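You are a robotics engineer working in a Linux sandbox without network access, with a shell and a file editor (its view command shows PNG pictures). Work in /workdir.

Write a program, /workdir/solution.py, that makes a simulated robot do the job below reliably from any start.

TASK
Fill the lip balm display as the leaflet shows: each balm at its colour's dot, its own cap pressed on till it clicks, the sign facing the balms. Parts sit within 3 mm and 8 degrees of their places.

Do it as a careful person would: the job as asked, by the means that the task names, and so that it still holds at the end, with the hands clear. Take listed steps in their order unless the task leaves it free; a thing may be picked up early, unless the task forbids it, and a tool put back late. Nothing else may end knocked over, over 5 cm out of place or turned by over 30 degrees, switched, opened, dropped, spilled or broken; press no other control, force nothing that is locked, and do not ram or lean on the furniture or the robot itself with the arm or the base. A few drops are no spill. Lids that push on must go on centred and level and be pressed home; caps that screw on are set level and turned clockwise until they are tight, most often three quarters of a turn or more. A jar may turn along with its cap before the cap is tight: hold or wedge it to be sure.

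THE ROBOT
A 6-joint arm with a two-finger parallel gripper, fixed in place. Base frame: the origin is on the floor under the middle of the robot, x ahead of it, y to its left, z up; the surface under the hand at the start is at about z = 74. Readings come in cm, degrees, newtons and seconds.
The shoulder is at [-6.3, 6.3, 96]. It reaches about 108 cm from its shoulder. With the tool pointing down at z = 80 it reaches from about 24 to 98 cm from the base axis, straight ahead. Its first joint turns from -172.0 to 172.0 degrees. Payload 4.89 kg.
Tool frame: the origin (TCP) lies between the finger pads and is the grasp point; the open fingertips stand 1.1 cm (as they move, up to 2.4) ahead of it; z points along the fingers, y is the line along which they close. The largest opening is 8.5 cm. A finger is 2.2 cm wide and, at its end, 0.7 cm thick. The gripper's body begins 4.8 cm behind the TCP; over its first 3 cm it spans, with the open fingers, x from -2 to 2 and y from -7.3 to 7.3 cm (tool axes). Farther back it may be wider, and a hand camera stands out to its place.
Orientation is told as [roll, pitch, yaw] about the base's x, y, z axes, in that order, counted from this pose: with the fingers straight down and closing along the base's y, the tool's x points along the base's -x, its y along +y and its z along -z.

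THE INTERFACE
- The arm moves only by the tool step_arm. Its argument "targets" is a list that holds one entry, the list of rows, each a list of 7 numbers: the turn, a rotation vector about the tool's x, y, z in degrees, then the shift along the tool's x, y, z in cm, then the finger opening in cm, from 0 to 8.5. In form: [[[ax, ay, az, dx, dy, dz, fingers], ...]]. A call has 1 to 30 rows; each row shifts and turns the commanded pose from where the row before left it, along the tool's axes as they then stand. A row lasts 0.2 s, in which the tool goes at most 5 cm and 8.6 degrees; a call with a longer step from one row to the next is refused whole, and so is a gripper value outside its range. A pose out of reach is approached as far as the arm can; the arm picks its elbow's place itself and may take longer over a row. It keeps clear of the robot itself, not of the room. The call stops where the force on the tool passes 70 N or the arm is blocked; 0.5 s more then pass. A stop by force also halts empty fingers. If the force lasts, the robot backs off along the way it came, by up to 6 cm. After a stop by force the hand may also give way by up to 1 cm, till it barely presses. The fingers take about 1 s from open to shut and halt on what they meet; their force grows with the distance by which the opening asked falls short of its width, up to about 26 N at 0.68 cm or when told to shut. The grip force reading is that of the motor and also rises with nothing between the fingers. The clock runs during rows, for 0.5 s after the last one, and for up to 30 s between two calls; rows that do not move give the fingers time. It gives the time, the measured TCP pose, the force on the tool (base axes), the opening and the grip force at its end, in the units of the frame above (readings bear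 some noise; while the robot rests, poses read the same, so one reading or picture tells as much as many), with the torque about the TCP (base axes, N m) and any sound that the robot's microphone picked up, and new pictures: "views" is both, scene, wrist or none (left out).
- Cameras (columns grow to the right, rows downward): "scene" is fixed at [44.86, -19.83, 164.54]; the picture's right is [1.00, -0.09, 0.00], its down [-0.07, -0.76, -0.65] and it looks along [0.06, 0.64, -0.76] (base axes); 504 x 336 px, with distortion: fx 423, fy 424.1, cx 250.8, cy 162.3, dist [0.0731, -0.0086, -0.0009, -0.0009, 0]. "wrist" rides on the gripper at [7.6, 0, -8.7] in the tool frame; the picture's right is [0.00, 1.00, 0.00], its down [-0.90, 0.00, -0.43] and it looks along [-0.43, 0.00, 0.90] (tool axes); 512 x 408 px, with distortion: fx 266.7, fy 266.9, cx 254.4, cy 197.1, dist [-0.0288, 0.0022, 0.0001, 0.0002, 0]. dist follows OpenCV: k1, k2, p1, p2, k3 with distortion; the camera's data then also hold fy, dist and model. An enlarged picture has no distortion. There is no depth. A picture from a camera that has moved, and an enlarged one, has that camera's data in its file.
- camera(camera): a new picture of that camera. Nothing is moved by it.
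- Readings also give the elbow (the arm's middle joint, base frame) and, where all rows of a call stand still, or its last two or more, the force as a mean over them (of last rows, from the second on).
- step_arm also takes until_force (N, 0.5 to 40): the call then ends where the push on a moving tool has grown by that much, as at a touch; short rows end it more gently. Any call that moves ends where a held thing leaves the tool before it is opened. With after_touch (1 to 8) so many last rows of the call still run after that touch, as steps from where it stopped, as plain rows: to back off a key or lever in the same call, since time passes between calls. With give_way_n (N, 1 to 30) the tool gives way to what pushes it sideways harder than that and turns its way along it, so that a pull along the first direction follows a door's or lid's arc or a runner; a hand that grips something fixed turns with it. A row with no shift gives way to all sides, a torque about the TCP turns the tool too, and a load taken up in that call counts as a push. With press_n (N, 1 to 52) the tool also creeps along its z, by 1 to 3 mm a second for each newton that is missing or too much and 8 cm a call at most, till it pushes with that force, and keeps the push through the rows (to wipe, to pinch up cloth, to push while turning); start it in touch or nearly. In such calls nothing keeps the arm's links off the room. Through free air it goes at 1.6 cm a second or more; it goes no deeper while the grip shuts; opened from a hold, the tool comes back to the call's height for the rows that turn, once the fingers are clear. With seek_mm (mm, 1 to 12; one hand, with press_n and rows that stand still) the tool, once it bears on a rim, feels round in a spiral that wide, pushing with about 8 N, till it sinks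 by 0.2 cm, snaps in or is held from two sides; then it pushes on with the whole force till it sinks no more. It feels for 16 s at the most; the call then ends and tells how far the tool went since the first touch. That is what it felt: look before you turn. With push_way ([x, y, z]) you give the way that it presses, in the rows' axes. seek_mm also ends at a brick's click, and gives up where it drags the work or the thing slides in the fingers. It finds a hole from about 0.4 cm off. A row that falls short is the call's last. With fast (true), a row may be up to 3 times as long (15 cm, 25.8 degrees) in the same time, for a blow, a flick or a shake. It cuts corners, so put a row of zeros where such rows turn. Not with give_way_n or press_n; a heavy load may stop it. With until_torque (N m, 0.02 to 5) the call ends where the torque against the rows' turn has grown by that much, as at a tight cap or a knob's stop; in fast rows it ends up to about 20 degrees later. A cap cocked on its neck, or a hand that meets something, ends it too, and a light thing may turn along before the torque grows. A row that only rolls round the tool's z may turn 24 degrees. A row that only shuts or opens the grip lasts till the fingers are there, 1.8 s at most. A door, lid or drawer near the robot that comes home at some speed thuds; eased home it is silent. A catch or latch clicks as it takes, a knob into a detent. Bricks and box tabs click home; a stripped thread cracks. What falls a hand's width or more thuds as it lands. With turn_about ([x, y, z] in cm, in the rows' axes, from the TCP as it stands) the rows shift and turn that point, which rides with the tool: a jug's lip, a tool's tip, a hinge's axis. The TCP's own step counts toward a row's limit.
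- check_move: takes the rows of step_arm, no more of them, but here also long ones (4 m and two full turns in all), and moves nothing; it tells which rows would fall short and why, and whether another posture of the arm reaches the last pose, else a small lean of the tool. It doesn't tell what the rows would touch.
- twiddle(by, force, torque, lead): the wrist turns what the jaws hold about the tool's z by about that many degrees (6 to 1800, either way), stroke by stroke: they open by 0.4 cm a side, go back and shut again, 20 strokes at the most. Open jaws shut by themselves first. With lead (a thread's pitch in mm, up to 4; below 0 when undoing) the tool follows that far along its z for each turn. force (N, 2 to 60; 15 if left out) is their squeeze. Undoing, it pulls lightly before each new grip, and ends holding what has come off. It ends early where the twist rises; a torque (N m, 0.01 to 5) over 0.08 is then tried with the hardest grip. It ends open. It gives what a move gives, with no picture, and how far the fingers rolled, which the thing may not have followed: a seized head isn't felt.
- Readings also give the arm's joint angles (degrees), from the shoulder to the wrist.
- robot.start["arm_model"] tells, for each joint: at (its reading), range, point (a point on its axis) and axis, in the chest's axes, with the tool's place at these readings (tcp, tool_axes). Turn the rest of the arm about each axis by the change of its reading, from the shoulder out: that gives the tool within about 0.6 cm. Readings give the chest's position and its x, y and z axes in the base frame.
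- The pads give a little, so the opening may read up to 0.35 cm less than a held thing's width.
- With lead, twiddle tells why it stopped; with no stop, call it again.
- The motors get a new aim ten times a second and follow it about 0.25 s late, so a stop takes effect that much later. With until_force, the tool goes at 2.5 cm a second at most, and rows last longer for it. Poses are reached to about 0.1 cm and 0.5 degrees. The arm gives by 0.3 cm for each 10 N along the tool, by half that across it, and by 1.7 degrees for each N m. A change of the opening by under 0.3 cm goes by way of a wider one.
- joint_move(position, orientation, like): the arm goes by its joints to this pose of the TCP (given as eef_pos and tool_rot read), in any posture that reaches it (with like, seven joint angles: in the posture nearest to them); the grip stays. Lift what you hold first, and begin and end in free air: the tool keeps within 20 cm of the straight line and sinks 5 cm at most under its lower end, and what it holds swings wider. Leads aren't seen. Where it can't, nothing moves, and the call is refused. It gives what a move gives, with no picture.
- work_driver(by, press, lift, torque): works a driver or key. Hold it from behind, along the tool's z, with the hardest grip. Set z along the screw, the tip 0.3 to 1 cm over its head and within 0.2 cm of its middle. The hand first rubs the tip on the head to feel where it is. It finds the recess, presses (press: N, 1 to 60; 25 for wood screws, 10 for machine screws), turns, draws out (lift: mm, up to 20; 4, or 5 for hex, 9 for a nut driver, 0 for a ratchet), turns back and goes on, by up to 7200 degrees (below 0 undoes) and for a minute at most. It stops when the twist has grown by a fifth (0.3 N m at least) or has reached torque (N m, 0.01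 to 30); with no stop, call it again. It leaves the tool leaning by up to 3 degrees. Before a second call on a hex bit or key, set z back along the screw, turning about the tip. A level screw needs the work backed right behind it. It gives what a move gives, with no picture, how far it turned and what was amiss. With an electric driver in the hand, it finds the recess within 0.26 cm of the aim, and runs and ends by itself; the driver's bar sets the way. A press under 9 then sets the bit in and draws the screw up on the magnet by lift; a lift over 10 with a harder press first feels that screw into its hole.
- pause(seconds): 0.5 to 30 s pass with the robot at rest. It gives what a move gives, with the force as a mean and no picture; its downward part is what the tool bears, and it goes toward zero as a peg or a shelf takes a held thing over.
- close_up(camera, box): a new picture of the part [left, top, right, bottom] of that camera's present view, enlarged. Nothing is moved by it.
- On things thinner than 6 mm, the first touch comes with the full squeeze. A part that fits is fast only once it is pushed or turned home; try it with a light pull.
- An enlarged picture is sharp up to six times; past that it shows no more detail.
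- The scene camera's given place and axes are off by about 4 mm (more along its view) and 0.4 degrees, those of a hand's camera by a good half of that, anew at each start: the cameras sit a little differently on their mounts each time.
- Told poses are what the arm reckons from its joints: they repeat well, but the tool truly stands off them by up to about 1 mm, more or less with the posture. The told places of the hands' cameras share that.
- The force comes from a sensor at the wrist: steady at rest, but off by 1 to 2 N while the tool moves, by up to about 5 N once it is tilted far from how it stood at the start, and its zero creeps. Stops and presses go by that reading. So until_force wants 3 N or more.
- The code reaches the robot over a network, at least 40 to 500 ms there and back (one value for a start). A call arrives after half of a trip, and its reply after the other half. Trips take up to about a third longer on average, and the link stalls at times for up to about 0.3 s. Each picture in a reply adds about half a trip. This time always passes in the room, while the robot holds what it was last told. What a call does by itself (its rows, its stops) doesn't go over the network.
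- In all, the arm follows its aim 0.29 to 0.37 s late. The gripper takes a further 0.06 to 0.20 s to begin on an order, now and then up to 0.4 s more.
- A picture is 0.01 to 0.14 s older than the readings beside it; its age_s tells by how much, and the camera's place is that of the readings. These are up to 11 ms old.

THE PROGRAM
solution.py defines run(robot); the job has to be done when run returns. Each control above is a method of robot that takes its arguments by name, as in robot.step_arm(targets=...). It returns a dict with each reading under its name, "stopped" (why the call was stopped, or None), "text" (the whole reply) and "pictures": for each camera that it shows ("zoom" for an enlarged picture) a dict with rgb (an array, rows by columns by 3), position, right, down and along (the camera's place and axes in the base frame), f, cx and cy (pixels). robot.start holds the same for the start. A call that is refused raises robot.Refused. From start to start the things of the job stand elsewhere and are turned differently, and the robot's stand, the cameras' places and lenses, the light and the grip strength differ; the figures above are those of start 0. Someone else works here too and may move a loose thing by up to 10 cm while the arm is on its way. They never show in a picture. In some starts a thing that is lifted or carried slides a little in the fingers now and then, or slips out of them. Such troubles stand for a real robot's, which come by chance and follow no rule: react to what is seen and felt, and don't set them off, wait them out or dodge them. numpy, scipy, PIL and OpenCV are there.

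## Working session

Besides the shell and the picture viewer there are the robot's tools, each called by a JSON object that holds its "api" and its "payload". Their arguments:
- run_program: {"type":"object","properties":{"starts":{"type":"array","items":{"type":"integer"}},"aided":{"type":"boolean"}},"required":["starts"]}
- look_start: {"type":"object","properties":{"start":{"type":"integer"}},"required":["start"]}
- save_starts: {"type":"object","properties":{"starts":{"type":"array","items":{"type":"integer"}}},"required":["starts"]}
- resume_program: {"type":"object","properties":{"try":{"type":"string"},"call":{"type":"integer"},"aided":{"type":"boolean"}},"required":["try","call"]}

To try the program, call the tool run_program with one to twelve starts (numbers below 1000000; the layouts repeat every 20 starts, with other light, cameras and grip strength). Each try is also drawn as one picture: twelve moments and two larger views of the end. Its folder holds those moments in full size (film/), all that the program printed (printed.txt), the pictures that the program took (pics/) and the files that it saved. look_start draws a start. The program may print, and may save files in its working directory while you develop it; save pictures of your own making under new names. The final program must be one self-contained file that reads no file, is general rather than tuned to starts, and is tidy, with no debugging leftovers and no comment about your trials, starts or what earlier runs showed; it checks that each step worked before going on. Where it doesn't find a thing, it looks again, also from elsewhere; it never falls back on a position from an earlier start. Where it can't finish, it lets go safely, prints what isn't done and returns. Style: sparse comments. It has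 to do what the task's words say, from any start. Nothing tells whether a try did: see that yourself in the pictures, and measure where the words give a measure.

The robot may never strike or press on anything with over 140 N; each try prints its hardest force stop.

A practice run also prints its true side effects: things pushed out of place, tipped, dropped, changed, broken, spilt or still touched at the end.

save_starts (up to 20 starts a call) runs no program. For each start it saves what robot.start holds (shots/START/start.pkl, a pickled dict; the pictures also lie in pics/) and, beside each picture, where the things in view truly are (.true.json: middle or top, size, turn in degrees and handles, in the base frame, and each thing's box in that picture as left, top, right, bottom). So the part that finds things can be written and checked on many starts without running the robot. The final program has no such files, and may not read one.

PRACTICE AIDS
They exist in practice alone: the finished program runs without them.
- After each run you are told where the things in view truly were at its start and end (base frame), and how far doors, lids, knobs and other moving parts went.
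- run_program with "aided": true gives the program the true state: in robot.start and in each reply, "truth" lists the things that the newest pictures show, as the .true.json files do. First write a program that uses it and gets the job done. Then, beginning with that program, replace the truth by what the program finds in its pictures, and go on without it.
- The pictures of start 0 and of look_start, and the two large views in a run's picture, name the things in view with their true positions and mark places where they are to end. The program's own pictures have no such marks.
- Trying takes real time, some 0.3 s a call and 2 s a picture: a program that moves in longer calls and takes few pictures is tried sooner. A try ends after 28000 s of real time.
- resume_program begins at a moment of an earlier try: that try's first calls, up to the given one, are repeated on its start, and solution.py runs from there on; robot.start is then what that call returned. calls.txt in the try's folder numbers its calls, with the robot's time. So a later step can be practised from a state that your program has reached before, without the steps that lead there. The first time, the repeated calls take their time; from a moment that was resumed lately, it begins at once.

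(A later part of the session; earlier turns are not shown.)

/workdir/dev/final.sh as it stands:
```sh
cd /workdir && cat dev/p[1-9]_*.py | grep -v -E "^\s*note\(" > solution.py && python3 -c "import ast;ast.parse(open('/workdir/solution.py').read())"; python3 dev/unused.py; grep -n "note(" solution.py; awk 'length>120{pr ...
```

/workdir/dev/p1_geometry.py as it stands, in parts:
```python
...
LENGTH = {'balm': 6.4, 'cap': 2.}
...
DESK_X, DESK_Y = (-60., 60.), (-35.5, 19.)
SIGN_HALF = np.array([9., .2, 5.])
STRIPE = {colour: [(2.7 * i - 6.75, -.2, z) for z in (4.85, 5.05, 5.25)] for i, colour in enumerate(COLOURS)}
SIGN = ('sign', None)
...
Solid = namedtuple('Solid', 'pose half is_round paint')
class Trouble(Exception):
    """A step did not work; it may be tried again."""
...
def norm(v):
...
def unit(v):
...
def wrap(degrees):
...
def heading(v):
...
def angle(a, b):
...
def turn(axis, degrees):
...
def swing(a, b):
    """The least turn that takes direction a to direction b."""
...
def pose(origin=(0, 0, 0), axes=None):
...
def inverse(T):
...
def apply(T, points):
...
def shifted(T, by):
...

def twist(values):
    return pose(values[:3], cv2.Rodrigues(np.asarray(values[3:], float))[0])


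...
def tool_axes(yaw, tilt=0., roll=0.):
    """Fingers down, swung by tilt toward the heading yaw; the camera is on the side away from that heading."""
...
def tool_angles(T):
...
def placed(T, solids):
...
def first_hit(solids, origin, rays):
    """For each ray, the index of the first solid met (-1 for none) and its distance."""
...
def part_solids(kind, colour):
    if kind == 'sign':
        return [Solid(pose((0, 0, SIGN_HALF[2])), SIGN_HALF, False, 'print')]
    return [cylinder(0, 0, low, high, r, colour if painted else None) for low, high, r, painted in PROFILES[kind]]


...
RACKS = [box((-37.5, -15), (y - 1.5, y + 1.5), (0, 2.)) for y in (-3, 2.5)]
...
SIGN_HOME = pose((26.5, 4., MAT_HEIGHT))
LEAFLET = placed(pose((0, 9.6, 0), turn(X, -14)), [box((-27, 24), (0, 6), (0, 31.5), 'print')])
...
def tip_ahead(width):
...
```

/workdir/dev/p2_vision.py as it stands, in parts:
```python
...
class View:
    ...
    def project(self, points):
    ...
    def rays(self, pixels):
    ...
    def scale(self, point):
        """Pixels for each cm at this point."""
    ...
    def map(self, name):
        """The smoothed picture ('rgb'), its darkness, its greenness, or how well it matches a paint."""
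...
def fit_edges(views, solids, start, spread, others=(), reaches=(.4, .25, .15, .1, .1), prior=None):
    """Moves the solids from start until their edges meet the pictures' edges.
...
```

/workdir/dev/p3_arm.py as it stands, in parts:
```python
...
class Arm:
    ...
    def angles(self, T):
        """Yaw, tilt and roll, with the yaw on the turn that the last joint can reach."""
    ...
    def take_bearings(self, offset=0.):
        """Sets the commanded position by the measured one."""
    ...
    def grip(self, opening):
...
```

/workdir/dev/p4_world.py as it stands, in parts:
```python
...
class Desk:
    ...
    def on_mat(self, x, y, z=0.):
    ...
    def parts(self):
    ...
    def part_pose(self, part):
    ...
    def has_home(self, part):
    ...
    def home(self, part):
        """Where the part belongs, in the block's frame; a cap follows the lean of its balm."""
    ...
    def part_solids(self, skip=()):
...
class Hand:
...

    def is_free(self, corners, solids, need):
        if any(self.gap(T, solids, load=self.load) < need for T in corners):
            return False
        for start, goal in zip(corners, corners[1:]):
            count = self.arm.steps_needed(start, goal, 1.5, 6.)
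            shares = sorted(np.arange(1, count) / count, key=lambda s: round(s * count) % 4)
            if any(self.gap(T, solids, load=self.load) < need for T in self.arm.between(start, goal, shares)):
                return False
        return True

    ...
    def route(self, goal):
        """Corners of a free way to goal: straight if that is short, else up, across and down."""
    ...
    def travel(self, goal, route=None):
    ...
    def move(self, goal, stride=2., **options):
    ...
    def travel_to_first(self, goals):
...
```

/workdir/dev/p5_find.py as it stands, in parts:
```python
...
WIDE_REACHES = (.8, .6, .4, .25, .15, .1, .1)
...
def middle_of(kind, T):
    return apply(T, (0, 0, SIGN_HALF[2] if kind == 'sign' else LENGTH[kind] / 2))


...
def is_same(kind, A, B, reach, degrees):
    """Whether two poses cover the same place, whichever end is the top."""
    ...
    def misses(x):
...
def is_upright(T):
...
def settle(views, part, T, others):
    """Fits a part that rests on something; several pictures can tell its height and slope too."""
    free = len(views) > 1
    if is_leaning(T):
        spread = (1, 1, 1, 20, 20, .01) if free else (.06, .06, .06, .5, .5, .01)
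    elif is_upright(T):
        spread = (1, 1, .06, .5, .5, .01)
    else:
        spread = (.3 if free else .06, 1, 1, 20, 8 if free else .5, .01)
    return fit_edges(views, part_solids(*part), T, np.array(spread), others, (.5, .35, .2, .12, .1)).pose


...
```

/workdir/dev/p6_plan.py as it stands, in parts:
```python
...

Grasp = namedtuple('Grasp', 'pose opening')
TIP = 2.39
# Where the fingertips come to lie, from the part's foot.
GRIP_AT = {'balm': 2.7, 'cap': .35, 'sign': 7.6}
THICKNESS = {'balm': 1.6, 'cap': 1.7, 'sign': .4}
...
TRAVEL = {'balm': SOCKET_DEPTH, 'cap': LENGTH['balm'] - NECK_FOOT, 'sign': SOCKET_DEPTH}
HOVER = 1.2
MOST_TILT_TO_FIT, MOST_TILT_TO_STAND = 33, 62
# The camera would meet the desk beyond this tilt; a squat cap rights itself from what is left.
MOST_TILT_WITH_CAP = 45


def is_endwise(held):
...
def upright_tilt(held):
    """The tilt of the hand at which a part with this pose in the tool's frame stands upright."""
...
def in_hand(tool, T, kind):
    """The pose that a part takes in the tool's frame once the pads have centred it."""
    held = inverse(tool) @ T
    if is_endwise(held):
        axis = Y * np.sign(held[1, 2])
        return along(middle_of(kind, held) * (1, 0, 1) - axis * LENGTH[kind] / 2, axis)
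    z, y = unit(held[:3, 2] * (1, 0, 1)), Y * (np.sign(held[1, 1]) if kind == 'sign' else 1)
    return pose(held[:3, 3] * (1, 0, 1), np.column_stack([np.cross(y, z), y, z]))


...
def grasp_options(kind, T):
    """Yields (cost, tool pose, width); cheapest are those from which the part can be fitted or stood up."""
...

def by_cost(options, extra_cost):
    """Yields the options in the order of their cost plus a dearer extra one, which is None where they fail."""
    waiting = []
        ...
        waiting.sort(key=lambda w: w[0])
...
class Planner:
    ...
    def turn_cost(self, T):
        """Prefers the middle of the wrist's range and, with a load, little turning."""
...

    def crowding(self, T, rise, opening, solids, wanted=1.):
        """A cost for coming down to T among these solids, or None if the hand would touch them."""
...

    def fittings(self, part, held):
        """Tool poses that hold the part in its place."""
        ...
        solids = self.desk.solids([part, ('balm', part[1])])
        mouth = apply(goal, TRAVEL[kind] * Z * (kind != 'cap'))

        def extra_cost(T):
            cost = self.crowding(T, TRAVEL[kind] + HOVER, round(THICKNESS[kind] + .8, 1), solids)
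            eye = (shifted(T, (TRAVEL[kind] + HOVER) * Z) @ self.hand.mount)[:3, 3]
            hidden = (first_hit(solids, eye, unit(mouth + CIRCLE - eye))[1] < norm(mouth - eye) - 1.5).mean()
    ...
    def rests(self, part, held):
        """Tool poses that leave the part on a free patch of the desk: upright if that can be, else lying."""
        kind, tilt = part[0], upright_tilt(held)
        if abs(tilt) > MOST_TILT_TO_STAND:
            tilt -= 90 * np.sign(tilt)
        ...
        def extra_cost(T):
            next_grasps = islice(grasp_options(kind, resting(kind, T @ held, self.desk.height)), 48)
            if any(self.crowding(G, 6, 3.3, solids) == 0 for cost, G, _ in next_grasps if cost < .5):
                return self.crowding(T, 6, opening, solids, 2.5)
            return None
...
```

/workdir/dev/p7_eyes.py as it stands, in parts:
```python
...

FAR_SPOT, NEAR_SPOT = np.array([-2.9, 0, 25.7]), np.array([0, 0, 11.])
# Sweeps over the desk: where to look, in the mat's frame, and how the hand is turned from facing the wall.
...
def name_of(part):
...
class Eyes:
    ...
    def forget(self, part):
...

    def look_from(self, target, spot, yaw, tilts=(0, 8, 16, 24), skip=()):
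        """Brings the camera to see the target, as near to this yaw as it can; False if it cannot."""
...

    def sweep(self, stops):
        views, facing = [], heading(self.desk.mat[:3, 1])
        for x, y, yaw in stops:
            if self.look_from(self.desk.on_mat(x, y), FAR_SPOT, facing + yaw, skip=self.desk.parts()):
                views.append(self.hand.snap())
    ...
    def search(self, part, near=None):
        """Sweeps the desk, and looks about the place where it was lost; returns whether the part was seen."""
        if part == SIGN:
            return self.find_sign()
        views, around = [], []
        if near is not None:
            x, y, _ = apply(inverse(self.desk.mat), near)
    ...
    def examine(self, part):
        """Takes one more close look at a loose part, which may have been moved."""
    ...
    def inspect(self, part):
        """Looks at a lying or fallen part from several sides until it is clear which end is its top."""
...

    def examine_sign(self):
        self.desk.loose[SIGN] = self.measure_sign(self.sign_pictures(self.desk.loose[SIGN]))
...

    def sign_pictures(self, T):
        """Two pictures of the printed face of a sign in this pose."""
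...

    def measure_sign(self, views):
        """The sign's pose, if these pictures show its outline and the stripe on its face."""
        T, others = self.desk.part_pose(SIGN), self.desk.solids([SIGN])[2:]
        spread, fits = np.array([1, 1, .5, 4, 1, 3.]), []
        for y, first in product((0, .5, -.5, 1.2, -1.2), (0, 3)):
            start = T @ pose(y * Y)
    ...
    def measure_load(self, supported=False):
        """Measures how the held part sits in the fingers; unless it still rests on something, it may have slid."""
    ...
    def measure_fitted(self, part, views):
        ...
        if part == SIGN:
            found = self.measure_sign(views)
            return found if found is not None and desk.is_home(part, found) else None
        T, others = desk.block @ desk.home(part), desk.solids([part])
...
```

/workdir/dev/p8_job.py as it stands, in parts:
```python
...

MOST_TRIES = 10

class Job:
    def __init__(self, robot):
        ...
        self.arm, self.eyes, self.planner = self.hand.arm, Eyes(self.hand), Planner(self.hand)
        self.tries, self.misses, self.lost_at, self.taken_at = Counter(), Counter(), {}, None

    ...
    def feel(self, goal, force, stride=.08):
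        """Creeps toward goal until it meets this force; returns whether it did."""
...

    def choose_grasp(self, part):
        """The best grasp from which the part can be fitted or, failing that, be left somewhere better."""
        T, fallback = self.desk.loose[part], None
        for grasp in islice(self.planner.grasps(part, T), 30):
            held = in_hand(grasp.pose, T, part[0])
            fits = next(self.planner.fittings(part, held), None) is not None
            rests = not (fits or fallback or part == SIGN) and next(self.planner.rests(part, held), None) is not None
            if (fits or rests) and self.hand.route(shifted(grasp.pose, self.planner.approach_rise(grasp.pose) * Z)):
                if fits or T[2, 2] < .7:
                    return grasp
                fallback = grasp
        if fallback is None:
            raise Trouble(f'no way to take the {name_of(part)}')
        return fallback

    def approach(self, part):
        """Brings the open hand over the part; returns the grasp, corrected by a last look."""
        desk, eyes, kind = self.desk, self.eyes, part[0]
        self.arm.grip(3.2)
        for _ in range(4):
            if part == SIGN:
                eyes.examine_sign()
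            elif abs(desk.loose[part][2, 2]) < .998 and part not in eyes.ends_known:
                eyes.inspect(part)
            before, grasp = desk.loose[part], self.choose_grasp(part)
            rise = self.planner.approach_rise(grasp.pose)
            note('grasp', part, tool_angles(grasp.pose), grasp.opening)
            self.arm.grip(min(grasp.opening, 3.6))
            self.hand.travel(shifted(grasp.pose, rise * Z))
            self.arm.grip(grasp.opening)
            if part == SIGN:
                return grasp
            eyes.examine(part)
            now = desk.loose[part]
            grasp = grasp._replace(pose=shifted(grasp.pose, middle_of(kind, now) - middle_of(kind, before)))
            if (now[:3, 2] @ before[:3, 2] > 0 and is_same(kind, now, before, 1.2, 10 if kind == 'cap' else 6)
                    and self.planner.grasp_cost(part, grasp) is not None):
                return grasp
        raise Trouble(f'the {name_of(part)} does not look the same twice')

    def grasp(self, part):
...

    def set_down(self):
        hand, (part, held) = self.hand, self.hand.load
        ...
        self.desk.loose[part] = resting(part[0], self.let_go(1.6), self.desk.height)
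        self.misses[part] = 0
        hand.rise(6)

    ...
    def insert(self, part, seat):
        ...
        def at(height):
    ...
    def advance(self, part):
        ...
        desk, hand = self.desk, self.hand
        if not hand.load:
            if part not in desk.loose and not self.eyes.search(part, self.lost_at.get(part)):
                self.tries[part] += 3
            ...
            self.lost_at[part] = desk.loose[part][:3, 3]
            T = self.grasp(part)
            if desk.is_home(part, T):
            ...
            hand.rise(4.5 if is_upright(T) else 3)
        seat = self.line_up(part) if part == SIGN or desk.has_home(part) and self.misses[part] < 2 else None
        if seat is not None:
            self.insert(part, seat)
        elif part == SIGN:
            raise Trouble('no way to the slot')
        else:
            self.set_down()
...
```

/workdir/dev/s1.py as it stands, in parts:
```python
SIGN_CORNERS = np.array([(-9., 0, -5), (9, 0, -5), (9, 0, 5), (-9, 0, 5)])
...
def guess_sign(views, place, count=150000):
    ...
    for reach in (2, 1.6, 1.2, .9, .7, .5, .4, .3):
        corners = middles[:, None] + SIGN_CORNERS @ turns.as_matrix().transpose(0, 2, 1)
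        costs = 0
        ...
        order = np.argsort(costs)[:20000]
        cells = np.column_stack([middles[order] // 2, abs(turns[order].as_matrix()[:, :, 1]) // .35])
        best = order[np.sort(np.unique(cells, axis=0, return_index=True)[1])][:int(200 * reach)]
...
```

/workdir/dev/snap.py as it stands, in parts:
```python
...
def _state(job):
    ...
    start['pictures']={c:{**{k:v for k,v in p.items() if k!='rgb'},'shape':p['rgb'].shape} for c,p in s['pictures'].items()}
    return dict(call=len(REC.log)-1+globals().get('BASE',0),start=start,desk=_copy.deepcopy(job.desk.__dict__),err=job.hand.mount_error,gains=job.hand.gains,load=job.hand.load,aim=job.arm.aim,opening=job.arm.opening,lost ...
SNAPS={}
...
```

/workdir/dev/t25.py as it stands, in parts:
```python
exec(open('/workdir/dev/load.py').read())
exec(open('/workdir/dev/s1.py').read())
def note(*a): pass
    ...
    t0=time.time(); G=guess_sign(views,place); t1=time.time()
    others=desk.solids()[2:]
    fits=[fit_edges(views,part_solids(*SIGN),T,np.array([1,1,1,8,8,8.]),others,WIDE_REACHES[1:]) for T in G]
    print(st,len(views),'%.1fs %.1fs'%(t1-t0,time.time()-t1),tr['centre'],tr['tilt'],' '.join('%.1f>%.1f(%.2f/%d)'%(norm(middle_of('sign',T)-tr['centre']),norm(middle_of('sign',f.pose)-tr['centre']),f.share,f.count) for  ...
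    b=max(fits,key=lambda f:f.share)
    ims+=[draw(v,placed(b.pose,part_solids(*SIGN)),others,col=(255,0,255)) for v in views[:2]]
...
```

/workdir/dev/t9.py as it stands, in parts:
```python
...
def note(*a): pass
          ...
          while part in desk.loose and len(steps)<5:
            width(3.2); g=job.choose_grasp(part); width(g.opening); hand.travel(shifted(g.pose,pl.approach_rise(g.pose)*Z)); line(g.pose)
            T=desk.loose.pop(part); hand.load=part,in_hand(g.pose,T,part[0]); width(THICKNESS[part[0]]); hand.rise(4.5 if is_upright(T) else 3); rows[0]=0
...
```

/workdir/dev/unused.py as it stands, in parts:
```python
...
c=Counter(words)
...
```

View /workdir/pics/a.png

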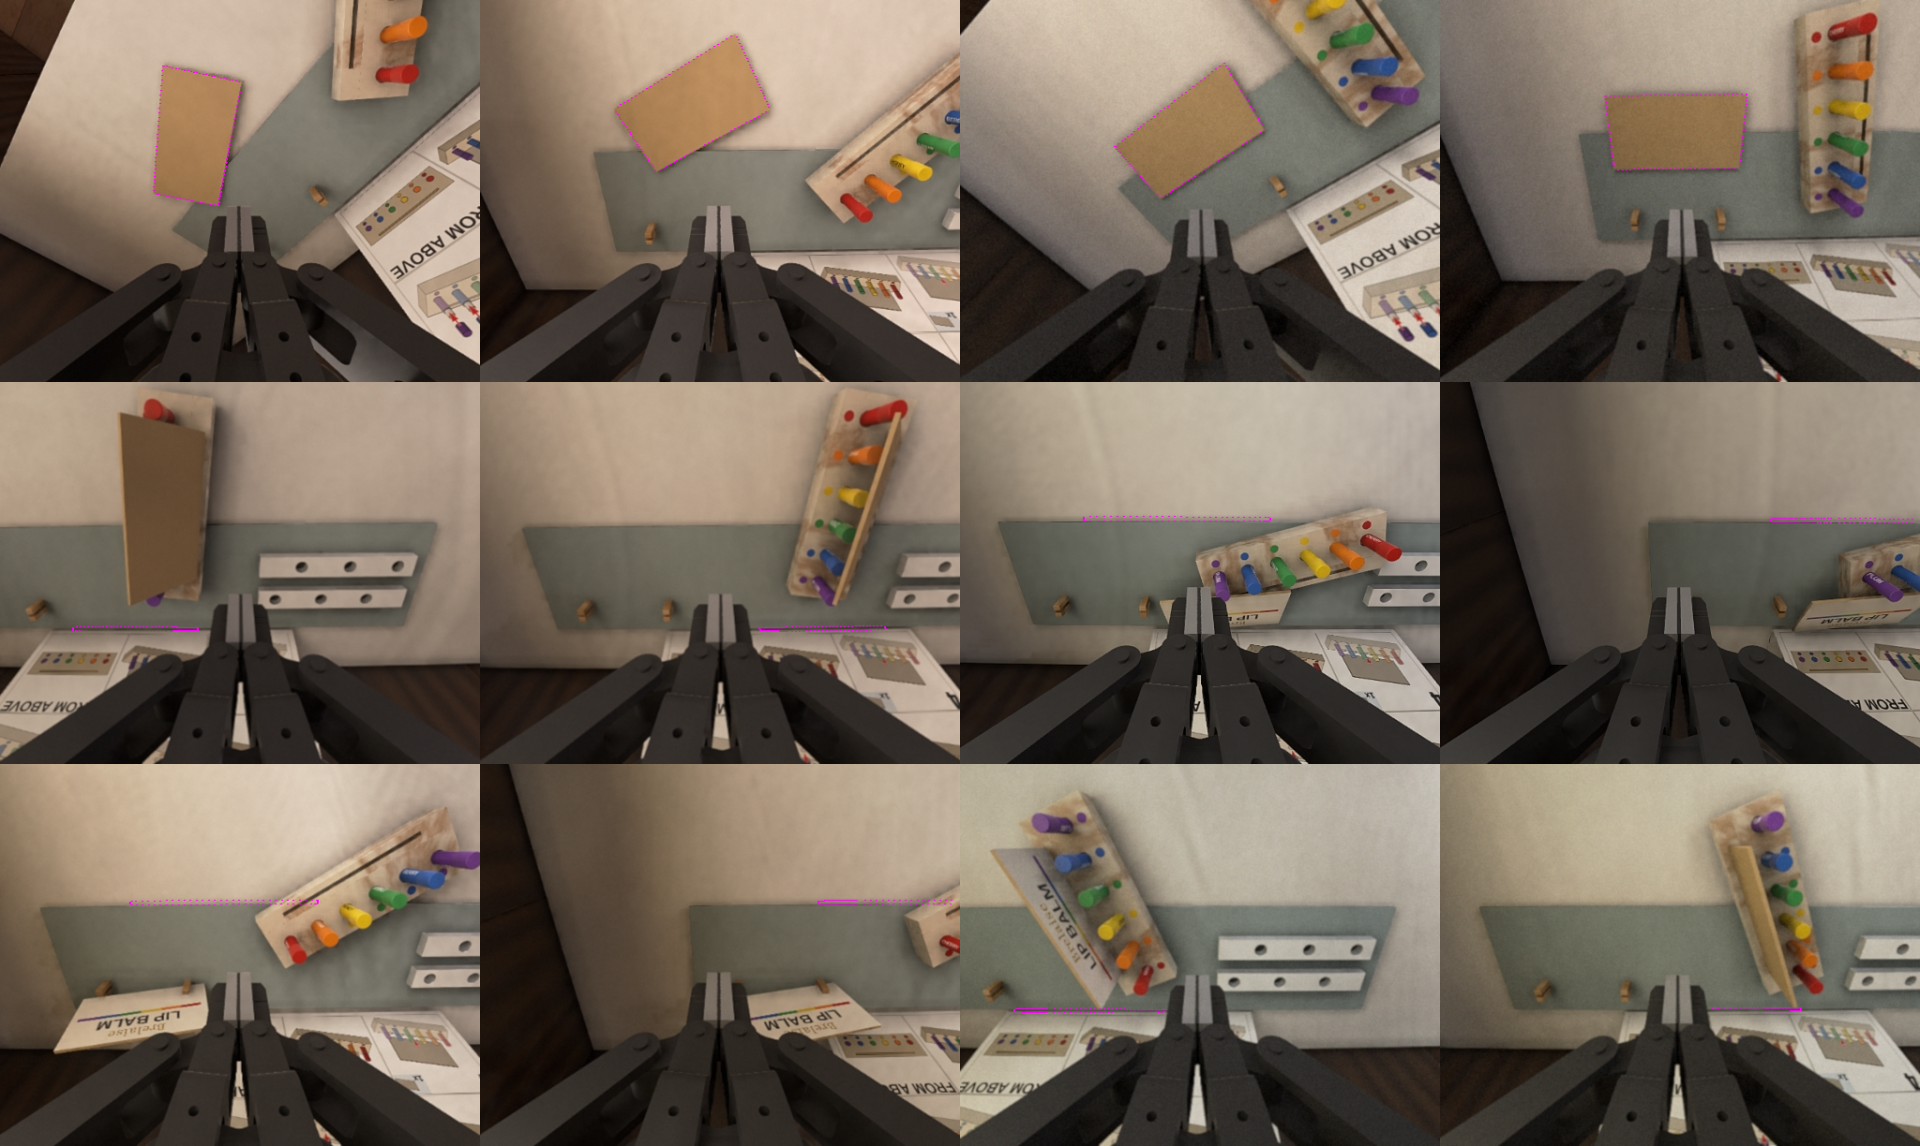

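```bash
cd /workdir; python3 - <<'E'
s=open('dev/s1.py').read()
a=s.index("        corners = middles[:, None]"); b=s.index("        cells =")
s=s[:a]+'''        axes, scores = turns.as_matrix(), 0
        corners = middles[:, None] + SIGN_CORNERS @ axes.transpose(0, 2, 1)
        for view, table in zip(views, tables):
            starts = view.project(corners).astype(np.float32)
            sides = np.roll(starts, 1, 1) - starts
            ways = np.rint(np.arctan2(sides[..., 1], sides[..., 0]) * 8 / np.pi).astype(int) % 8
            facing = np.minimum(abs((unit(middles - view.eye) * axes[:, :, 1]).sum(1)), .3)
            for share in (.06, .28, .5, .72, .94):
                x, y = np.clip(starts + share * sides + .5, 0, view.size - 1).astype(int).T
                scores = scores + facing * np.maximum(1 - table[ways.T, y, x] / (reach * view.scale(place)), 0).sum(0)
        order = np.argsort(-scores)[:20000]
'''+s[b:]
s=s.replace("abs(turns[order].as_matrix()[:, :, 1])","abs(axes[order, :, 1])")
open('dev/s1.py','w').write(s)
E
sed -i 's/others=desk.solids()\[2:\]/others=desk.solids()[2:]/; s/b=max(fits,key=lambda f:f.share)/b=max(fits,key=lambda f:f.share*f.count**.3)/' dev/t25.py; python3 dev/t25.py 77 80 69 75 81 82 64 65 71 76 78
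```

```text
77 3 1.9s 1.0s [61.1, 21.8, 74.6] 92 0.1>0.1(0.94/361) 1.4>0.1(0.94/361) 0.4>0.1(0.94/361) 0.6>0.1(0.94/361) 18.0>18.1(0.52/250) 4.7>4.0(0.45/350) 18.6>18.0(0.52/252) 28.2>28.5(0.68/106)
80 3 1.9s 1.0s [69.5, 28.7, 74.8] 90 0.2>0.1(0.98/354) 1.4>0.1(0.98/354) 1.2>0.7(0.68/354) 1.5>0.7(0.69/354) 1.3>0.7(0.69/354) 1.4>0.7(0.69/354) 1.4>0.7(0.69/354) 1.3>0.7(0.69/354)
69 2 1.5s 0.6s [45.5, 34.3, 81.6] 36 22.4>22.4(0.53/115) 21.1>20.9(0.67/163) 23.1>23.1(0.62/106) 22.4>22.2(0.63/118) 23.3>23.1(0.69/106) 22.1>22.5(0.68/109) 21.9>22.1(0.45/33) 21.6>21.8(0.65/115)
75 2 1.5s 0.7s [58.5, 51.6, 77.1] 117 1.2>1.5(0.79/151) 1.3>1.5(0.77/151) 0.9>0.4(0.91/149) 12.3>11.9(0.51/77) 0.5>0.3(0.90/147) 1.2>1.5(0.80/151) 8.4>8.3(0.69/100) 11.8>11.4(0.60/77)
81 2 1.8s 0.9s [70.7, 31.7, 81.3] 11 0.5>0.1(0.98/131) 0.4>0.1(0.97/129) 0.7>0.1(0.98/131) 0.6>0.1(0.97/129) 1.2>1.0(0.81/128) 1.1>1.2(0.78/130) 7.1>7.4(0.67/81) 7.0>7.4(0.66/82)
82 2 1.7s 0.9s [56.1, 42.5, 80.8] 3 10.6>10.8(0.58/182) 9.7>9.8(0.49/207) 10.3>10.4(0.58/194) 3.6>4.0(0.49/112) 0.4>0.1(0.94/154) 8.3>8.3(0.52/216) 7.4>7.6(0.52/218) 9.7>10.1(0.55/207)
64 2 1.7s 0.9s [51.6, 41.3, 80.8] 0 2.1>1.8(0.74/151) 6.1>5.7(0.93/75) 3.7>3.8(0.75/142) 2.3>2.7(0.72/152) 2.9>3.2(0.75/144) 5.6>5.5(0.60/134) 7.8>7.8(0.66/156) 2.3>2.2(0.78/147)
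65 2 1.2s 0.6s [54.0, 49.2, 80.8] 0 0.8>0.1(0.91/125) 0.7>0.1(0.91/125) 9.3>9.6(0.59/182) 9.5>9.3(0.57/121) 9.2>9.1(0.50/144) 9.3>9.4(0.64/148) 9.1>9.3(0.54/136) 9.4>9.4(0.63/148)
71 3 1.7s 0.8s [50.8, 45.2, 80.8] 4 20.3>20.4(0.64/222) 20.4>20.7(0.59/100) 21.5>21.9(0.57/112) 22.1>22.4(0.61/140) 20.2>20.4(0.63/222) 22.1>22.4(0.60/141) 21.2>21.7(0.51/131) 18.4>17.8(0.70/154)
76 2 1.2s 0.5s [42.8, 37.3, 80.7] 4 24.2>24.2(0.66/140) 24.8>25.0(0.84/93) 24.1>25.0(0.75/125) 24.3>25.3(0.84/106) 24.1>25.2(0.89/83) 23.9>25.1(0.86/94) 20.9>21.4(0.61/64) 21.1>21.0(0.71/68)
78 2 1.3s 0.6s [62.2, 51.9, 80.8] 0 3.4>3.2(0.78/145) 5.7>6.0(0.52/199) 1.6>2.0(0.76/157) 7.4>7.7(0.74/157) 3.1>3.2(0.75/146) 2.4>2.5(0.80/152) 4.3>4.0(0.76/173) 1.6>1.9(0.74/156)
```

```bash
cd /workdir/dev; mkdir -p /tmp/dev_bak3; cp *.py /tmp/dev_bak3/; python3 - <<'E'
def sub(f,a,b):
    s=open(f).read(); assert s.count(a)==1,(f,a,s.count(a)); open(f,'w').write(s.replace(a,b))
def between(f,a,b,new):
    s=open(f).read(); i=s.index(a); j=s.index(b,i); open(f,'w').write(s[:i]+new+s[j:])

# ---- geometry
sub('p1_geometry.py','''def twist(values):''','''def about(point, axes):
    return pose(point, axes) @ pose(-np.asarray(point, float))


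def twist(values):''')

# ---- finding
open('p5_find.py','a').write('''

def edge_distances(view, clutter):
    """For eight directions, each pixel's distance from the nearest edge that runs that way and is not clutter."""
    dy, dx = np.gradient(view.map('rgb'), axis=(0, 1))
    ways = np.degrees(np.arctan2(2 * (dx * dy).sum(-1), (dx * dx - dy * dy).sum(-1))) + 180
    edges = cv2.Canny(np.uint8(np.clip(view.map('rgb'), 0, 1) ** .6 * 255), 20, 45) > 0
    screens = [s._replace(half=s.half + .4) for s in view.blockers + clutter]
    edges[edges] = first_hit(screens, view.eye, view.rays(np.argwhere(edges)[:, ::-1]))[0] < 0
    return np.array([cv2.distanceTransform(np.uint8(~edges | (abs(wrap(ways - 45 * k)) > 40)), cv2.DIST_L2, 3)
                     for k in range(8)])


def guess_sign(views, place, clutter, count=150000):
    """Poses near this place on the desk whose outline lies on edges; many are tried, and the best refined."""
    rng, tables = np.random.default_rng(0), [edge_distances(view, clutter) for view in views]
    spins = rng.choice((0, 0, 90), count) + rng.normal(0, 5, count)
    slopes = np.clip(rng.uniform(-10, 120, count), 0, 90)
    turns = Rotation.from_euler('yxz', np.column_stack([spins, slopes, rng.uniform(0, 360, count)]), degrees=True)
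    lifts = abs(turns.as_matrix()[:, 2]) @ SIGN_HALF + rng.choice((.3, .3, 2, 3.5), count)
    middles = place + np.column_stack([rng.normal(0, 7, (count, 2)), lifts])
    outline = np.array([(-1, 0, -1), (1, 0, -1), (1, 0, 1), (-1, 0, 1)]) * SIGN_HALF
    for reach in (2, 1.6, 1.2, .9, .7, .5, .4, .3):
        axes, scores = turns.as_matrix(), 0
        for view, table in zip(views, tables):
            corners = view.project(middles[:, None] + outline @ axes.transpose(0, 2, 1))
            sides = np.roll(corners, 1, 1) - corners
            ways = np.rint(np.arctan2(sides[..., 1], sides[..., 0]) * 8 / np.pi).astype(int) % 8
            facing = np.minimum(abs((unit(middles - view.eye) * axes[:, :, 1]).sum(1)), .3)
            for share in (.06, .28, .5, .72, .94):
                x, y = np.clip(corners + share * sides + .5, 0, view.size - 1).astype(int).T
                scores += facing * np.maximum(1 - table[ways.T, y, x] / (reach * view.scale(place)), 0).sum(0)
        order = np.argsort(-scores)[:20000]
        cells = np.column_stack([middles[order] // 2, abs(axes[order, :, 1]) // .35])
        best = order[np.sort(np.unique(cells, axis=0, return_index=True)[1])][:int(200 * reach)]
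        parents = np.tile(best, 60)
        noise = rng.normal(0, .3 * reach, (len(parents), 6)) * (np.arange(len(parents)) >= len(best))[:, None]
        middles, turns = middles[parents] + noise[:, :3], Rotation.from_rotvec(noise[:, 3:] / 7) * turns[parents]
    return [pose(middle, axes) @ pose(-SIGN_MIDDLE) for middle, axes in zip(middles[:12], turns[:12].as_matrix())]
''')
sub('p1_geometry.py',"SIGN_HALF = np.array([9., .2, 5.])\n","SIGN_HALF, SIGN_MIDDLE = np.array([9., .2, 5.]), np.array([0, 0, 5.])\n")
sub('p1_geometry.py',"Solid(pose((0, 0, SIGN_HALF[2])), SIGN_HALF","Solid(pose(SIGN_MIDDLE), SIGN_HALF")
sub('p5_find.py',"apply(T, (0, 0, SIGN_HALF[2] if kind == 'sign' else LENGTH[kind] / 2))","apply(T, SIGN_MIDDLE if kind == 'sign' else LENGTH[kind] / 2 * Z)")

# ---- world
sub('p4_world.py','''    def is_free(self, corners, solids, need):
        if any(self.gap(T, solids, load=self.load) < need for T in corners):''','''    def is_free(self, corners, solids, need, load=None):
        load = load or self.load
        if any(self.gap(T, solids, load=load) < need for T in corners):''')
sub('p4_world.py',"if any(self.gap(T, solids, load=self.load) < need for T in self.arm.between","if any(self.gap(T, solids, load=load) < need for T in self.arm.between")

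# ---- planning
sub('p6_plan.py',"Grasp = namedtuple('Grasp', 'pose opening')","# The hand goes through the poses of lift before the fingers close.\nGrasp = namedtuple('Grasp', 'pose opening lift', defaults=((),))")
sub('p6_plan.py',"GRIP_AT = {'balm': 2.7, 'cap': .35, 'sign': 7.6}","GRIP_AT = {'balm': 2.7, 'cap': .35}")
sub('p6_plan.py','''MOST_TILT_WITH_CAP = 45
''','''MOST_TILT_WITH_CAP = 45
OVERHANG, DRAG_OPENING = 3., 6.
''')
sub('p6_plan.py','''    held = inverse(tool) @ T
    if is_endwise(held):''','''    held = inverse(tool) @ T
    if kind == 'sign':
        normal = held[:3, 1] * np.sign(held[1, 1])
        return pose(axes=swing(normal, Y)) @ shifted(held, -Y * (held[:3, 3] @ normal) / normal[1])
    if is_endwise(held):''')
sub('p6_plan.py','''    z, y = unit(held[:3, 2] * (1, 0, 1)), Y * (np.sign(held[1, 1]) if kind == 'sign' else 1)
    return pose(held[:3, 3] * (1, 0, 1), np.column_stack([np.cross(y, z), y, z]))
''','''    z = unit(held[:3, 2] * (1, 0, 1))
    return pose(held[:3, 3] * (1, 0, 1), np.column_stack([np.cross(Y, z), Y, z]))
''')
sub('p6_plan.py','''    if kind == 'sign':
        for yaw, tilt in product((0, 180), (0, 10, -10, 20, -20, 30, -30)):
            yield abs(tilt) / 8, *at(apply(T, GRIP_AT[kind] * Z), T[:3, :3] @ tool_axes(yaw, tilt))
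    elif is_upright(T):''','''    if is_upright(T):''')
sub('p6_plan.py','''def by_cost(options, extra_cost):''','''def sign_grasps(T):
    """Yields (cost, grasp) for all edges; the lower finger first raises a sign that lies too flat for the hand."""
    for side, yaw, slide in product((0, 90, -90, 180), (0, 180), (0, 3, -3, 6.5, -6.5)):
        length, _, depth = abs(turn(Y, side) @ SIGN_HALF)
        edge = T @ pose(SIGN_MIDDLE, turn(Y, side)) @ pose((slide, 0, depth))
        if abs(slide) > length - 1.5:
            continue
        for tilt in (0, 15, -15, 30, -30, 45, -45):
            tool = edge @ pose(-TIP * Z, tool_axes(yaw, tilt)) @ pose(-TIP * Z)
            regrasps = np.ceil((angle(-tool[:3, 2], T[:3, 2]) - 46) / 90)
            if tool[2, 2] < -.4:
                yield 10 * regrasps + abs(tilt) / 8 + abs(slide), Grasp(tool, 2.)
        hinge, way = apply(edge, -2 * depth * Z), edge[:3, 0] * -np.sign(edge[2, 1])
        for rise in (15, 30, 45) if abs(edge[2, 1]) > .7 and edge[2, 2] > -.1 else ():
            edges = [about(hinge, turn(way, rise * share)) @ edge for share in np.linspace(0, 1, 4)]
            axes, slope = edges[-1][:3, :3] @ tool_axes(yaw), np.tan(np.radians(rise))
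            up = 1.3 * slope * axes[:, 1] * np.sign(axes[2, 1])
            tools = [pose(E[:3, 3] + share * up, axes) for E, share in zip(edges, np.linspace(1, 0, 4))]
            if axes[2, 2] < -.6:
                yield abs(side) / 9 + rise / 5 + abs(slide), Grasp(tools[0], round(2 + 1.6 * slope, 1), tools[1:])


def by_cost(options, extra_cost):''')
between('p6_plan.py','    def crowding(','    def fittings(','''    def crowding(self, T, lead, opening, solids, wanted=1.):
        """A cost for coming to T from this shift away, or None if the hand would touch these solids."""
        if self.hand.gap(T, solids[:2], opening) < .03:
            return None
        gap = self.hand.gap(T, solids[2:], opening)
        for share in (1, .5, .25):
            gap = min(gap, self.hand.gap(shifted(T, share * lead), solids[2:], opening)) if gap > 0 else gap
        return 5 * max(0, wanted - gap) ** 2 / wanted ** 2 if gap > .12 else None

    def lead_in(self, part, T):
        """The shift from a grasp to where the hand starts for it."""
        return -5 * T[:3, 2] if part == SIGN else max(5., self.desk.height + 8.3 - apply(T, TIP * Z)[2]) * Z

    def grasp_cost(self, part, grasp):
        desk = self.desk
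        on_its_balm = part[0] == 'cap' and is_same('cap', desk.loose[part], desk.block @ desk.home(part), 2.2, 30)
        solids = desk.solids([part, ('balm', part[1])] if on_its_balm else [part])
        if any(self.hand.gap(T, solids, grasp.opening) < .12 for T in grasp.lift):
            return None
        return self.crowding(grasp.pose, self.lead_in(part, grasp.pose), grasp.opening, solids)

    def grasps(self, part, T):
        if part == SIGN:
            options = sign_grasps(T)
        else:
            options = [(cost + dearer, Grasp(G, round(min(width + room, 8.5), 1)))
                       for cost, G, width in grasp_options(part[0], T) for room, dearer in ((1.6, 0), (.8, 1.2))]
        options = [(cost + self.turn_cost(grasp.pose), grasp) for cost, grasp in options]
        return by_cost(options, lambda grasp: self.grasp_cost(part, grasp))

''')
sub('p6_plan.py','''        mouth = apply(goal, TRAVEL[kind] * Z * (kind != 'cap'))
''','''        mouth, lead = apply(goal, TRAVEL[kind] * Z * (kind != 'cap')), (TRAVEL[kind] + HOVER) * Z
''')
sub('p6_plan.py',"self.crowding(T, TRAVEL[kind] + HOVER, round","self.crowding(T, lead, round")
sub('p6_plan.py',"(shifted(T, (TRAVEL[kind] + HOVER) * Z) @ self.hand.mount)","(shifted(T, lead) @ self.hand.mount)")
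sub('p6_plan.py',"self.crowding(G, 6, 3.3, solids)","self.crowding(G, 6 * Z, 3.3, solids)")
sub('p6_plan.py',"self.crowding(T, 6, opening, solids, 2.5)","self.crowding(T, 6 * Z, opening, solids, 2.5)")
sub('p6_plan.py','''        kind, tilt = part[0], upright_tilt(held)
''','''        if part == SIGN:
            return self.stands(held)
        kind, tilt = part[0], upright_tilt(held)
''')
open('p6_plan.py','a').write('''
    def stands(self, held):
        """Tool poses that leave the sign loosely in the slot: on a short edge, or with one corner in."""
        slot, solids, options = self.desk.block @ self.desk.home(SIGN), self.desk.solids([SIGN]), []
        for spin, (cost, by) in product((0, 180), ((0, 6), (10, 90), (10, -90), (20, 186))):
            stand = pose((-2, 0, abs(turn(Y, by)[2]) @ SIGN_HALF), turn(Y, by)) @ pose(-SIGN_MIDDLE)
            T = slot @ pose(axes=turn(Z, spin)) @ stand @ inverse(held)
            if angle(T[:3, 2], -Z) < MOST_TILT_TO_STAND:
                options.append((cost + self.turn_cost(T), T))
        return by_cost(options, lambda T: self.crowding(T, 5 * Z, 1.3, solids))

    def drags(self, T):
        """Corners for the fingertips that slide a lying sign to overhang the desk, where it can be taken."""
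        desk, hand, options = self.desk, self.hand, []
        solids, flat = desk.solids([SIGN])[2:], turn(Z, heading(T[:3, 0]))
        for side, yaw, x in product((1, -1), (90, -90), range(-45, 46, 5)):
            touch = middle_of('sign', T) + 1.5 * side * T[:3, 2] * np.sign(flat[:, 1] @ T[:3, 2])
            axes = flat @ tool_axes(yaw)
            start = pose(touch + (tip_ahead(DRAG_OPENING) + .2 + 3.8 * abs(T[2, 0])) * Z, axes)
            spot = desk.on_mat(x, DESK_Y[0] - OVERHANG + SIGN_HALF[2] + 1.5)
            end = pose((*spot[:2], start[2, 3]), desk.mat[:3, :3] @ tool_axes(side * yaw))
            lying = pose(desk.on_mat(x, DESK_Y[0] - OVERHANG, SIGN_HALF[1]), desk.mat[:3, :3] @ turn(X, -90))
            for way, far in [(0, 0)] + list(product(range(-180, 1, 30), (6, 14, 24))):
                corners = [start, shifted(start, far * desk.mat[:3, :3] @ turn(Z, way) @ X), end]
                turning = norm(hand.arm.angles(end) - hand.arm.angles(start))
                options.append((norm((end - corners[1])[:3, 3]) + 1.3 * far + turning / 5, (corners, x, lying)))
        takeable = {}

        def extra_cost(option):
            corners, x, lying = option
            if x not in takeable:
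                takeable[x] = next(self.grasps(SIGN, lying), None) is not None
            load = SIGN, inverse(corners[0]) @ T
            need = min(.5, hand.gap(corners[0], solids, load=load) - .15)
            return 0 if takeable[x] and need > -1 and hand.is_free(corners, solids, need, load) else None

        return (corners for corners, _, _ in by_cost(options, extra_cost))
''')

# ---- eyes
sub('p7_eyes.py',"np.array([-2.9, 0, 25.7])","np.array([-2.9, 0, 21.7])")
sub('p7_eyes.py',"self.look_from(self.desk.on_mat(x, y), FAR_SPOT, facing + yaw, skip=self.desk.parts())","self.look_from(self.desk.on_mat(x, y, 4), FAR_SPOT, facing + yaw, tilts, self.desk.parts())")
sub('p7_eyes.py',"def sweep(self, stops):","def sweep(self, stops, tilts=(0, 8, 16, 24)):")
sub('p7_eyes.py',"def look_from(self, target, spot, yaw, tilts=(0, 8, 16, 24), skip=()):","def look_from(self, target, spot, yaw, tilts, skip=()):")
sub('p7_eyes.py','''        if part == SIGN:
            return self.find_sign()
        views, around''','''        views, around''')
between('p7_eyes.py','    def examine_sign(','    def sign_pictures(','''    def read_sign(self):
        """Measures a standing sign from its printed side, whichever that is; returns whether that worked."""
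        T = self.desk.loose.get(SIGN)
        for by in (0, 180) if T is not None and abs(T[2, 1]) < .15 else ():
            side = T @ about(SIGN_MIDDLE, turn(Z, by))
            views = self.sign_pictures(side)
            for guess in (side, side @ about(SIGN_MIDDLE, turn(Y, 180))):
                found = self.measure_sign(views, guess)
                if found is not None:
                    self.desk.loose[SIGN] = found
                    return True
        return False

    def find_sign(self, near):
        """Looks for the sign in any pose: where it was lost, and then all over the desk."""
        desk = self.desk
        desk.loose.pop(SIGN, None)
        self.hand.arm.grip(8.5)
        for x, y in [apply(inverse(desk.mat), near)[:2]] + list(product((25, 0, -25), (0, -22))):
            views = self.sweep([(x, y, yaw) for yaw in (-80, 0, 80)], (20, 10, 0))
            if len(views) < 2:
                continue
            others, spread = desk.solids()[2:], np.array([1, 1, 1, 8, 8, 8.])
            fits = [fit_edges(views, part_solids(*SIGN), T, spread, others, WIDE_REACHES[1:])
                    for T in guess_sign(views, desk.on_mat(x, y), placed(desk.mat, RACKS + LEAFLET))]
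            best = max(fits, key=lambda fit: fit.share * fit.count / (fit.count + 30))
            note('sign search', x, y, len(views), best.share, best.count, middle_of('sign', best.pose), best.pose[:3, 1])
            if best.share > .82 and best.count > 60 * len(views):
                desk.loose[SIGN] = best.pose
                return
        raise Trouble('the sign is not to be seen')

''')
sub('p7_eyes.py','''    def measure_sign(self, views):
        """The sign's pose, if these pictures show its outline and the stripe on its face."""
        T, others = self.desk.part_pose(SIGN), self.desk.solids([SIGN])[2:]
        spread, fits = np.array([1, 1, .5, 4, 1, 3.]), []
''','''    def measure_sign(self, views, T):
        """The sign's pose near T, if these pictures show its outline and the stripe on its face."""
        others, spread, fits = self.desk.solids([SIGN])[2:], np.array([1, 1, .5, 4, 2, 3.]), []
''')
sub('p7_eyes.py',"found = self.measure_sign(views)\n            return","found = self.measure_sign(views, desk.part_pose(part))\n            return")

# ---- job
sub('p8_job.py',"MOST_TRIES = 10","MOST_TRIES = 12")
between('p8_job.py','    def choose_grasp(','    def set_down(','''    def choose_grasp(self, part):
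        """The best grasp from which the part can be fitted or, failing that, be left somewhere better."""
        T, fallback = self.desk.loose[part], None
        for grasp in islice(self.planner.grasps(part, T), 30):
            held = in_hand(grasp.pose, T, part[0])
            fits = next(self.planner.fittings(part, held), None) is not None
            rests = not (fits or fallback) and next(self.planner.rests(part, held), None) is not None
            if (fits or rests) and self.hand.route(shifted(grasp.pose, self.planner.lead_in(part, grasp.pose))):
                if fits or T[2, 2] < .7:
                    return grasp
                fallback = grasp
        return fallback

    def go_before(self, part, grasp):
        note('grasp', part, tool_angles(grasp.pose), grasp.opening)
        self.arm.grip(min(grasp.opening, 3.6))
        self.hand.travel(shifted(grasp.pose, self.planner.lead_in(part, grasp.pose)))
        self.arm.grip(grasp.opening)

    def approach(self, part):
        """Brings the open hand over a balm or cap; returns the grasp, corrected by a last look."""
        desk, eyes, kind = self.desk, self.eyes, part[0]
        if part not in desk.loose and not eyes.search(part, self.last_at.get(part)):
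            self.tries[part] += 3
            raise Trouble(f'the {name_of(part)} is not to be seen')
        self.last_at[part] = desk.loose[part][:3, 3]
        self.arm.grip(3.2)
        for _ in range(4):
            if abs(desk.loose[part][2, 2]) < .998 and part not in eyes.ends_known:
                eyes.inspect(part)
            before, grasp = desk.loose[part], self.choose_grasp(part)
            if grasp is None:
                raise Trouble(f'no way to take the {name_of(part)}')
            self.go_before(part, grasp)
            eyes.examine(part)
            now = desk.loose[part]
            grasp = grasp._replace(pose=shifted(grasp.pose, middle_of(kind, now) - middle_of(kind, before)))
            if (now[:3, 2] @ before[:3, 2] > 0 and is_same(kind, now, before, 1.2, 10 if kind == 'cap' else 6)
                    and self.planner.grasp_cost(part, grasp) is not None):
                return grasp
        raise Trouble(f'the {name_of(part)} does not look the same twice')

    def approach_sign(self):
        """Brings the open hand before an edge of the sign, and returns the grasp."""
        for _ in range(3):
            self.arm.grip(3.2)
            if not self.eyes.read_sign():
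                self.eyes.find_sign(self.last_at.get(SIGN, self.desk.on_mat(*SIGN_HOME[:3, 3])))
                self.arm.grip(3.2)
                self.unfit[SIGN] = 0 if self.eyes.read_sign() else 2
            self.last_at[SIGN] = middle_of('sign', self.desk.loose[SIGN])
            grasp = self.choose_grasp(SIGN)
            if grasp:
                self.go_before(SIGN, grasp)
                return grasp
            self.drag_sign()
        raise Trouble('no way to take the sign')

    def drag_sign(self):
        """Slides a lying sign with the fingertips until it overhangs the desk's edge."""
        hand, arm, T = self.hand, self.arm, self.desk.loose[SIGN]
        arm.grip(DRAG_OPENING)
        corners = next((c for c in self.planner.drags(T) if hand.route(shifted(c[0], 5 * Z))), None)
        if corners is None or abs(T[2, 1]) < .7:
            raise Trouble('no way to take the sign')
        hand.travel(shifted(corners[0], 5 * Z))
        note('drag', *[apply(inverse(self.desk.mat), c[:3, 3]) for c in corners], tool_angles(corners[0]), tool_angles(corners[-1]))
        del self.desk.loose[SIGN]
        if self.feel(shifted(corners[0], -1.5 * Z), 4, .3):
            for corner in corners:
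                hand.move(pose((*corner[:2, 3], arm.aim[2, 3]), corner[:3, :3]), 1., press_n=6)
                arm.take_bearings()
                note('dragged', arm.force, (arm.pose - corner)[:3, 3])
                self.last_at[SIGN] = arm.pose[:3, 3]
        hand.rise(6)

    def grasp(self, part):
        """Closes the fingers on the part; returns the pose that it had."""
        hand, arm, kind = self.hand, self.arm, part[0]
        grasp = self.approach_sign() if part == SIGN else self.approach(part)
        lead = self.planner.lead_in(part, grasp.pose)
        hand.move(shifted(grasp.pose, lead - unit(lead)))
        hand.move(shifted(grasp.pose, .5 * unit(lead)), .5, until_force=6)
        if self.feel(grasp.pose, 4, .1):
            hand.rise(.15)
        T = self.desk.loose.pop(part)
        held = in_hand(arm.pose, T, kind)
        self.eyes.forget(part)
        for tool in grasp.lift:
            hand.move(tool, .5, until_force=8)
        arm.grip(0.)
        note('gripped', arm.width, arm.force)
        if arm.width < .15 or not -.4 < arm.width - (LENGTH if is_endwise(held) else THICKNESS)[kind] < .45:
            arm.grip(grasp.opening)
            raise Trouble(f'the {name_of(part)} is not between the fingers')
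        hand.load, self.taken_at = (part, held), arm.aim
        if part != SIGN or abs(upright_tilt(held)) < MOST_TILT_TO_FIT:
            self.eyes.measure_load(supported=True)
        return T

    def let_go(self, room):
        """Opens the fingers by this much; returns the pose that the part had."""
        (part, held), self.hand.load = self.hand.load, None
        T = self.arm.pose @ held
        self.last_at[part], self.unfit[part] = middle_of(part[0], T), 0
        self.arm.grip(round(min(self.arm.width + room, 8.5), 1))
        return T

    def stand_sign(self):
        """Leaves the sign loosely in the slot, to be measured there and taken anew."""
        hand, lead = self.hand, (TRAVEL['sign'] + HOVER + .8) * Z
        above = hand.travel_to_first(shifted(T, lead) for T in self.planner.stands(hand.load[1]))
        if above is None:
            raise Trouble('no way to the slot')
        note('stand', tool_angles(above))
        T = shifted(above, -lead) @ hand.load[1]
        self.insert(SIGN, shifted(above, -lead))
        del self.desk.fitted[SIGN]
        self.desk.loose[SIGN] = T

''')
sub('p8_job.py',"        self.misses[part] = 0\n","")
between('p8_job.py',"        if not hand.load:\n            if part not in desk.loose","            T = self.grasp(part)","        if not hand.load:\n")
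sub('p8_job.py',"if part == SIGN or desk.has_home(part) and self.misses[part] < 2 else None","if desk.has_home(part) and self.misses[part] < 2 else None")
sub('p8_job.py',"""        elif part == SIGN:
            raise Trouble('no way to the slot')
        else:""","""        elif part == SIGN:
            self.stand_sign()
        else:""")
s=open('p8_job.py').read().replace('lost_at','last_at').replace('self.unfit','self.misses'); open('p8_job.py','w').write(s)
E
sed -i 's/job.lost_at/job.last_at/' snap.py; sed -i 's/pl.approach_rise(g.pose)\*Z/pl.lead_in(part,g.pose)/' t9.py; cd ..; sh dev/final.sh; python3 dev/t9.py 0 3
```

```text
unused def run
 1995 12126 97830 solution.py
0 0 rb:-45>45(6s),-0>-0(5s) oc:45>-45(6s),-0>-0(4s)  s:-0>-0(10s) views 2 9.5s
0 1 rb:15>15(4s),-45>45(6s),-0>-0(5s) oc:-35>45(6s),-0>-0(4s)  s:-0>-0(10s) views 2 9.1s
3 0 gb:-45>45(6s),-0>-0(4s) oc:-30>45(6s),-0>-0(5s) bc:-40>45(6s),-0>-0(4s)  s:-0>-0(9s) views 2 11.4s
3 1 gb:45>-45(6s),-0>-0(4s) oc:45>-45(6s),-0>-0(4s) bc:40>-50(6s),-0>-0(4s)  s:-0>-0(9s) views 2 11.8s
```

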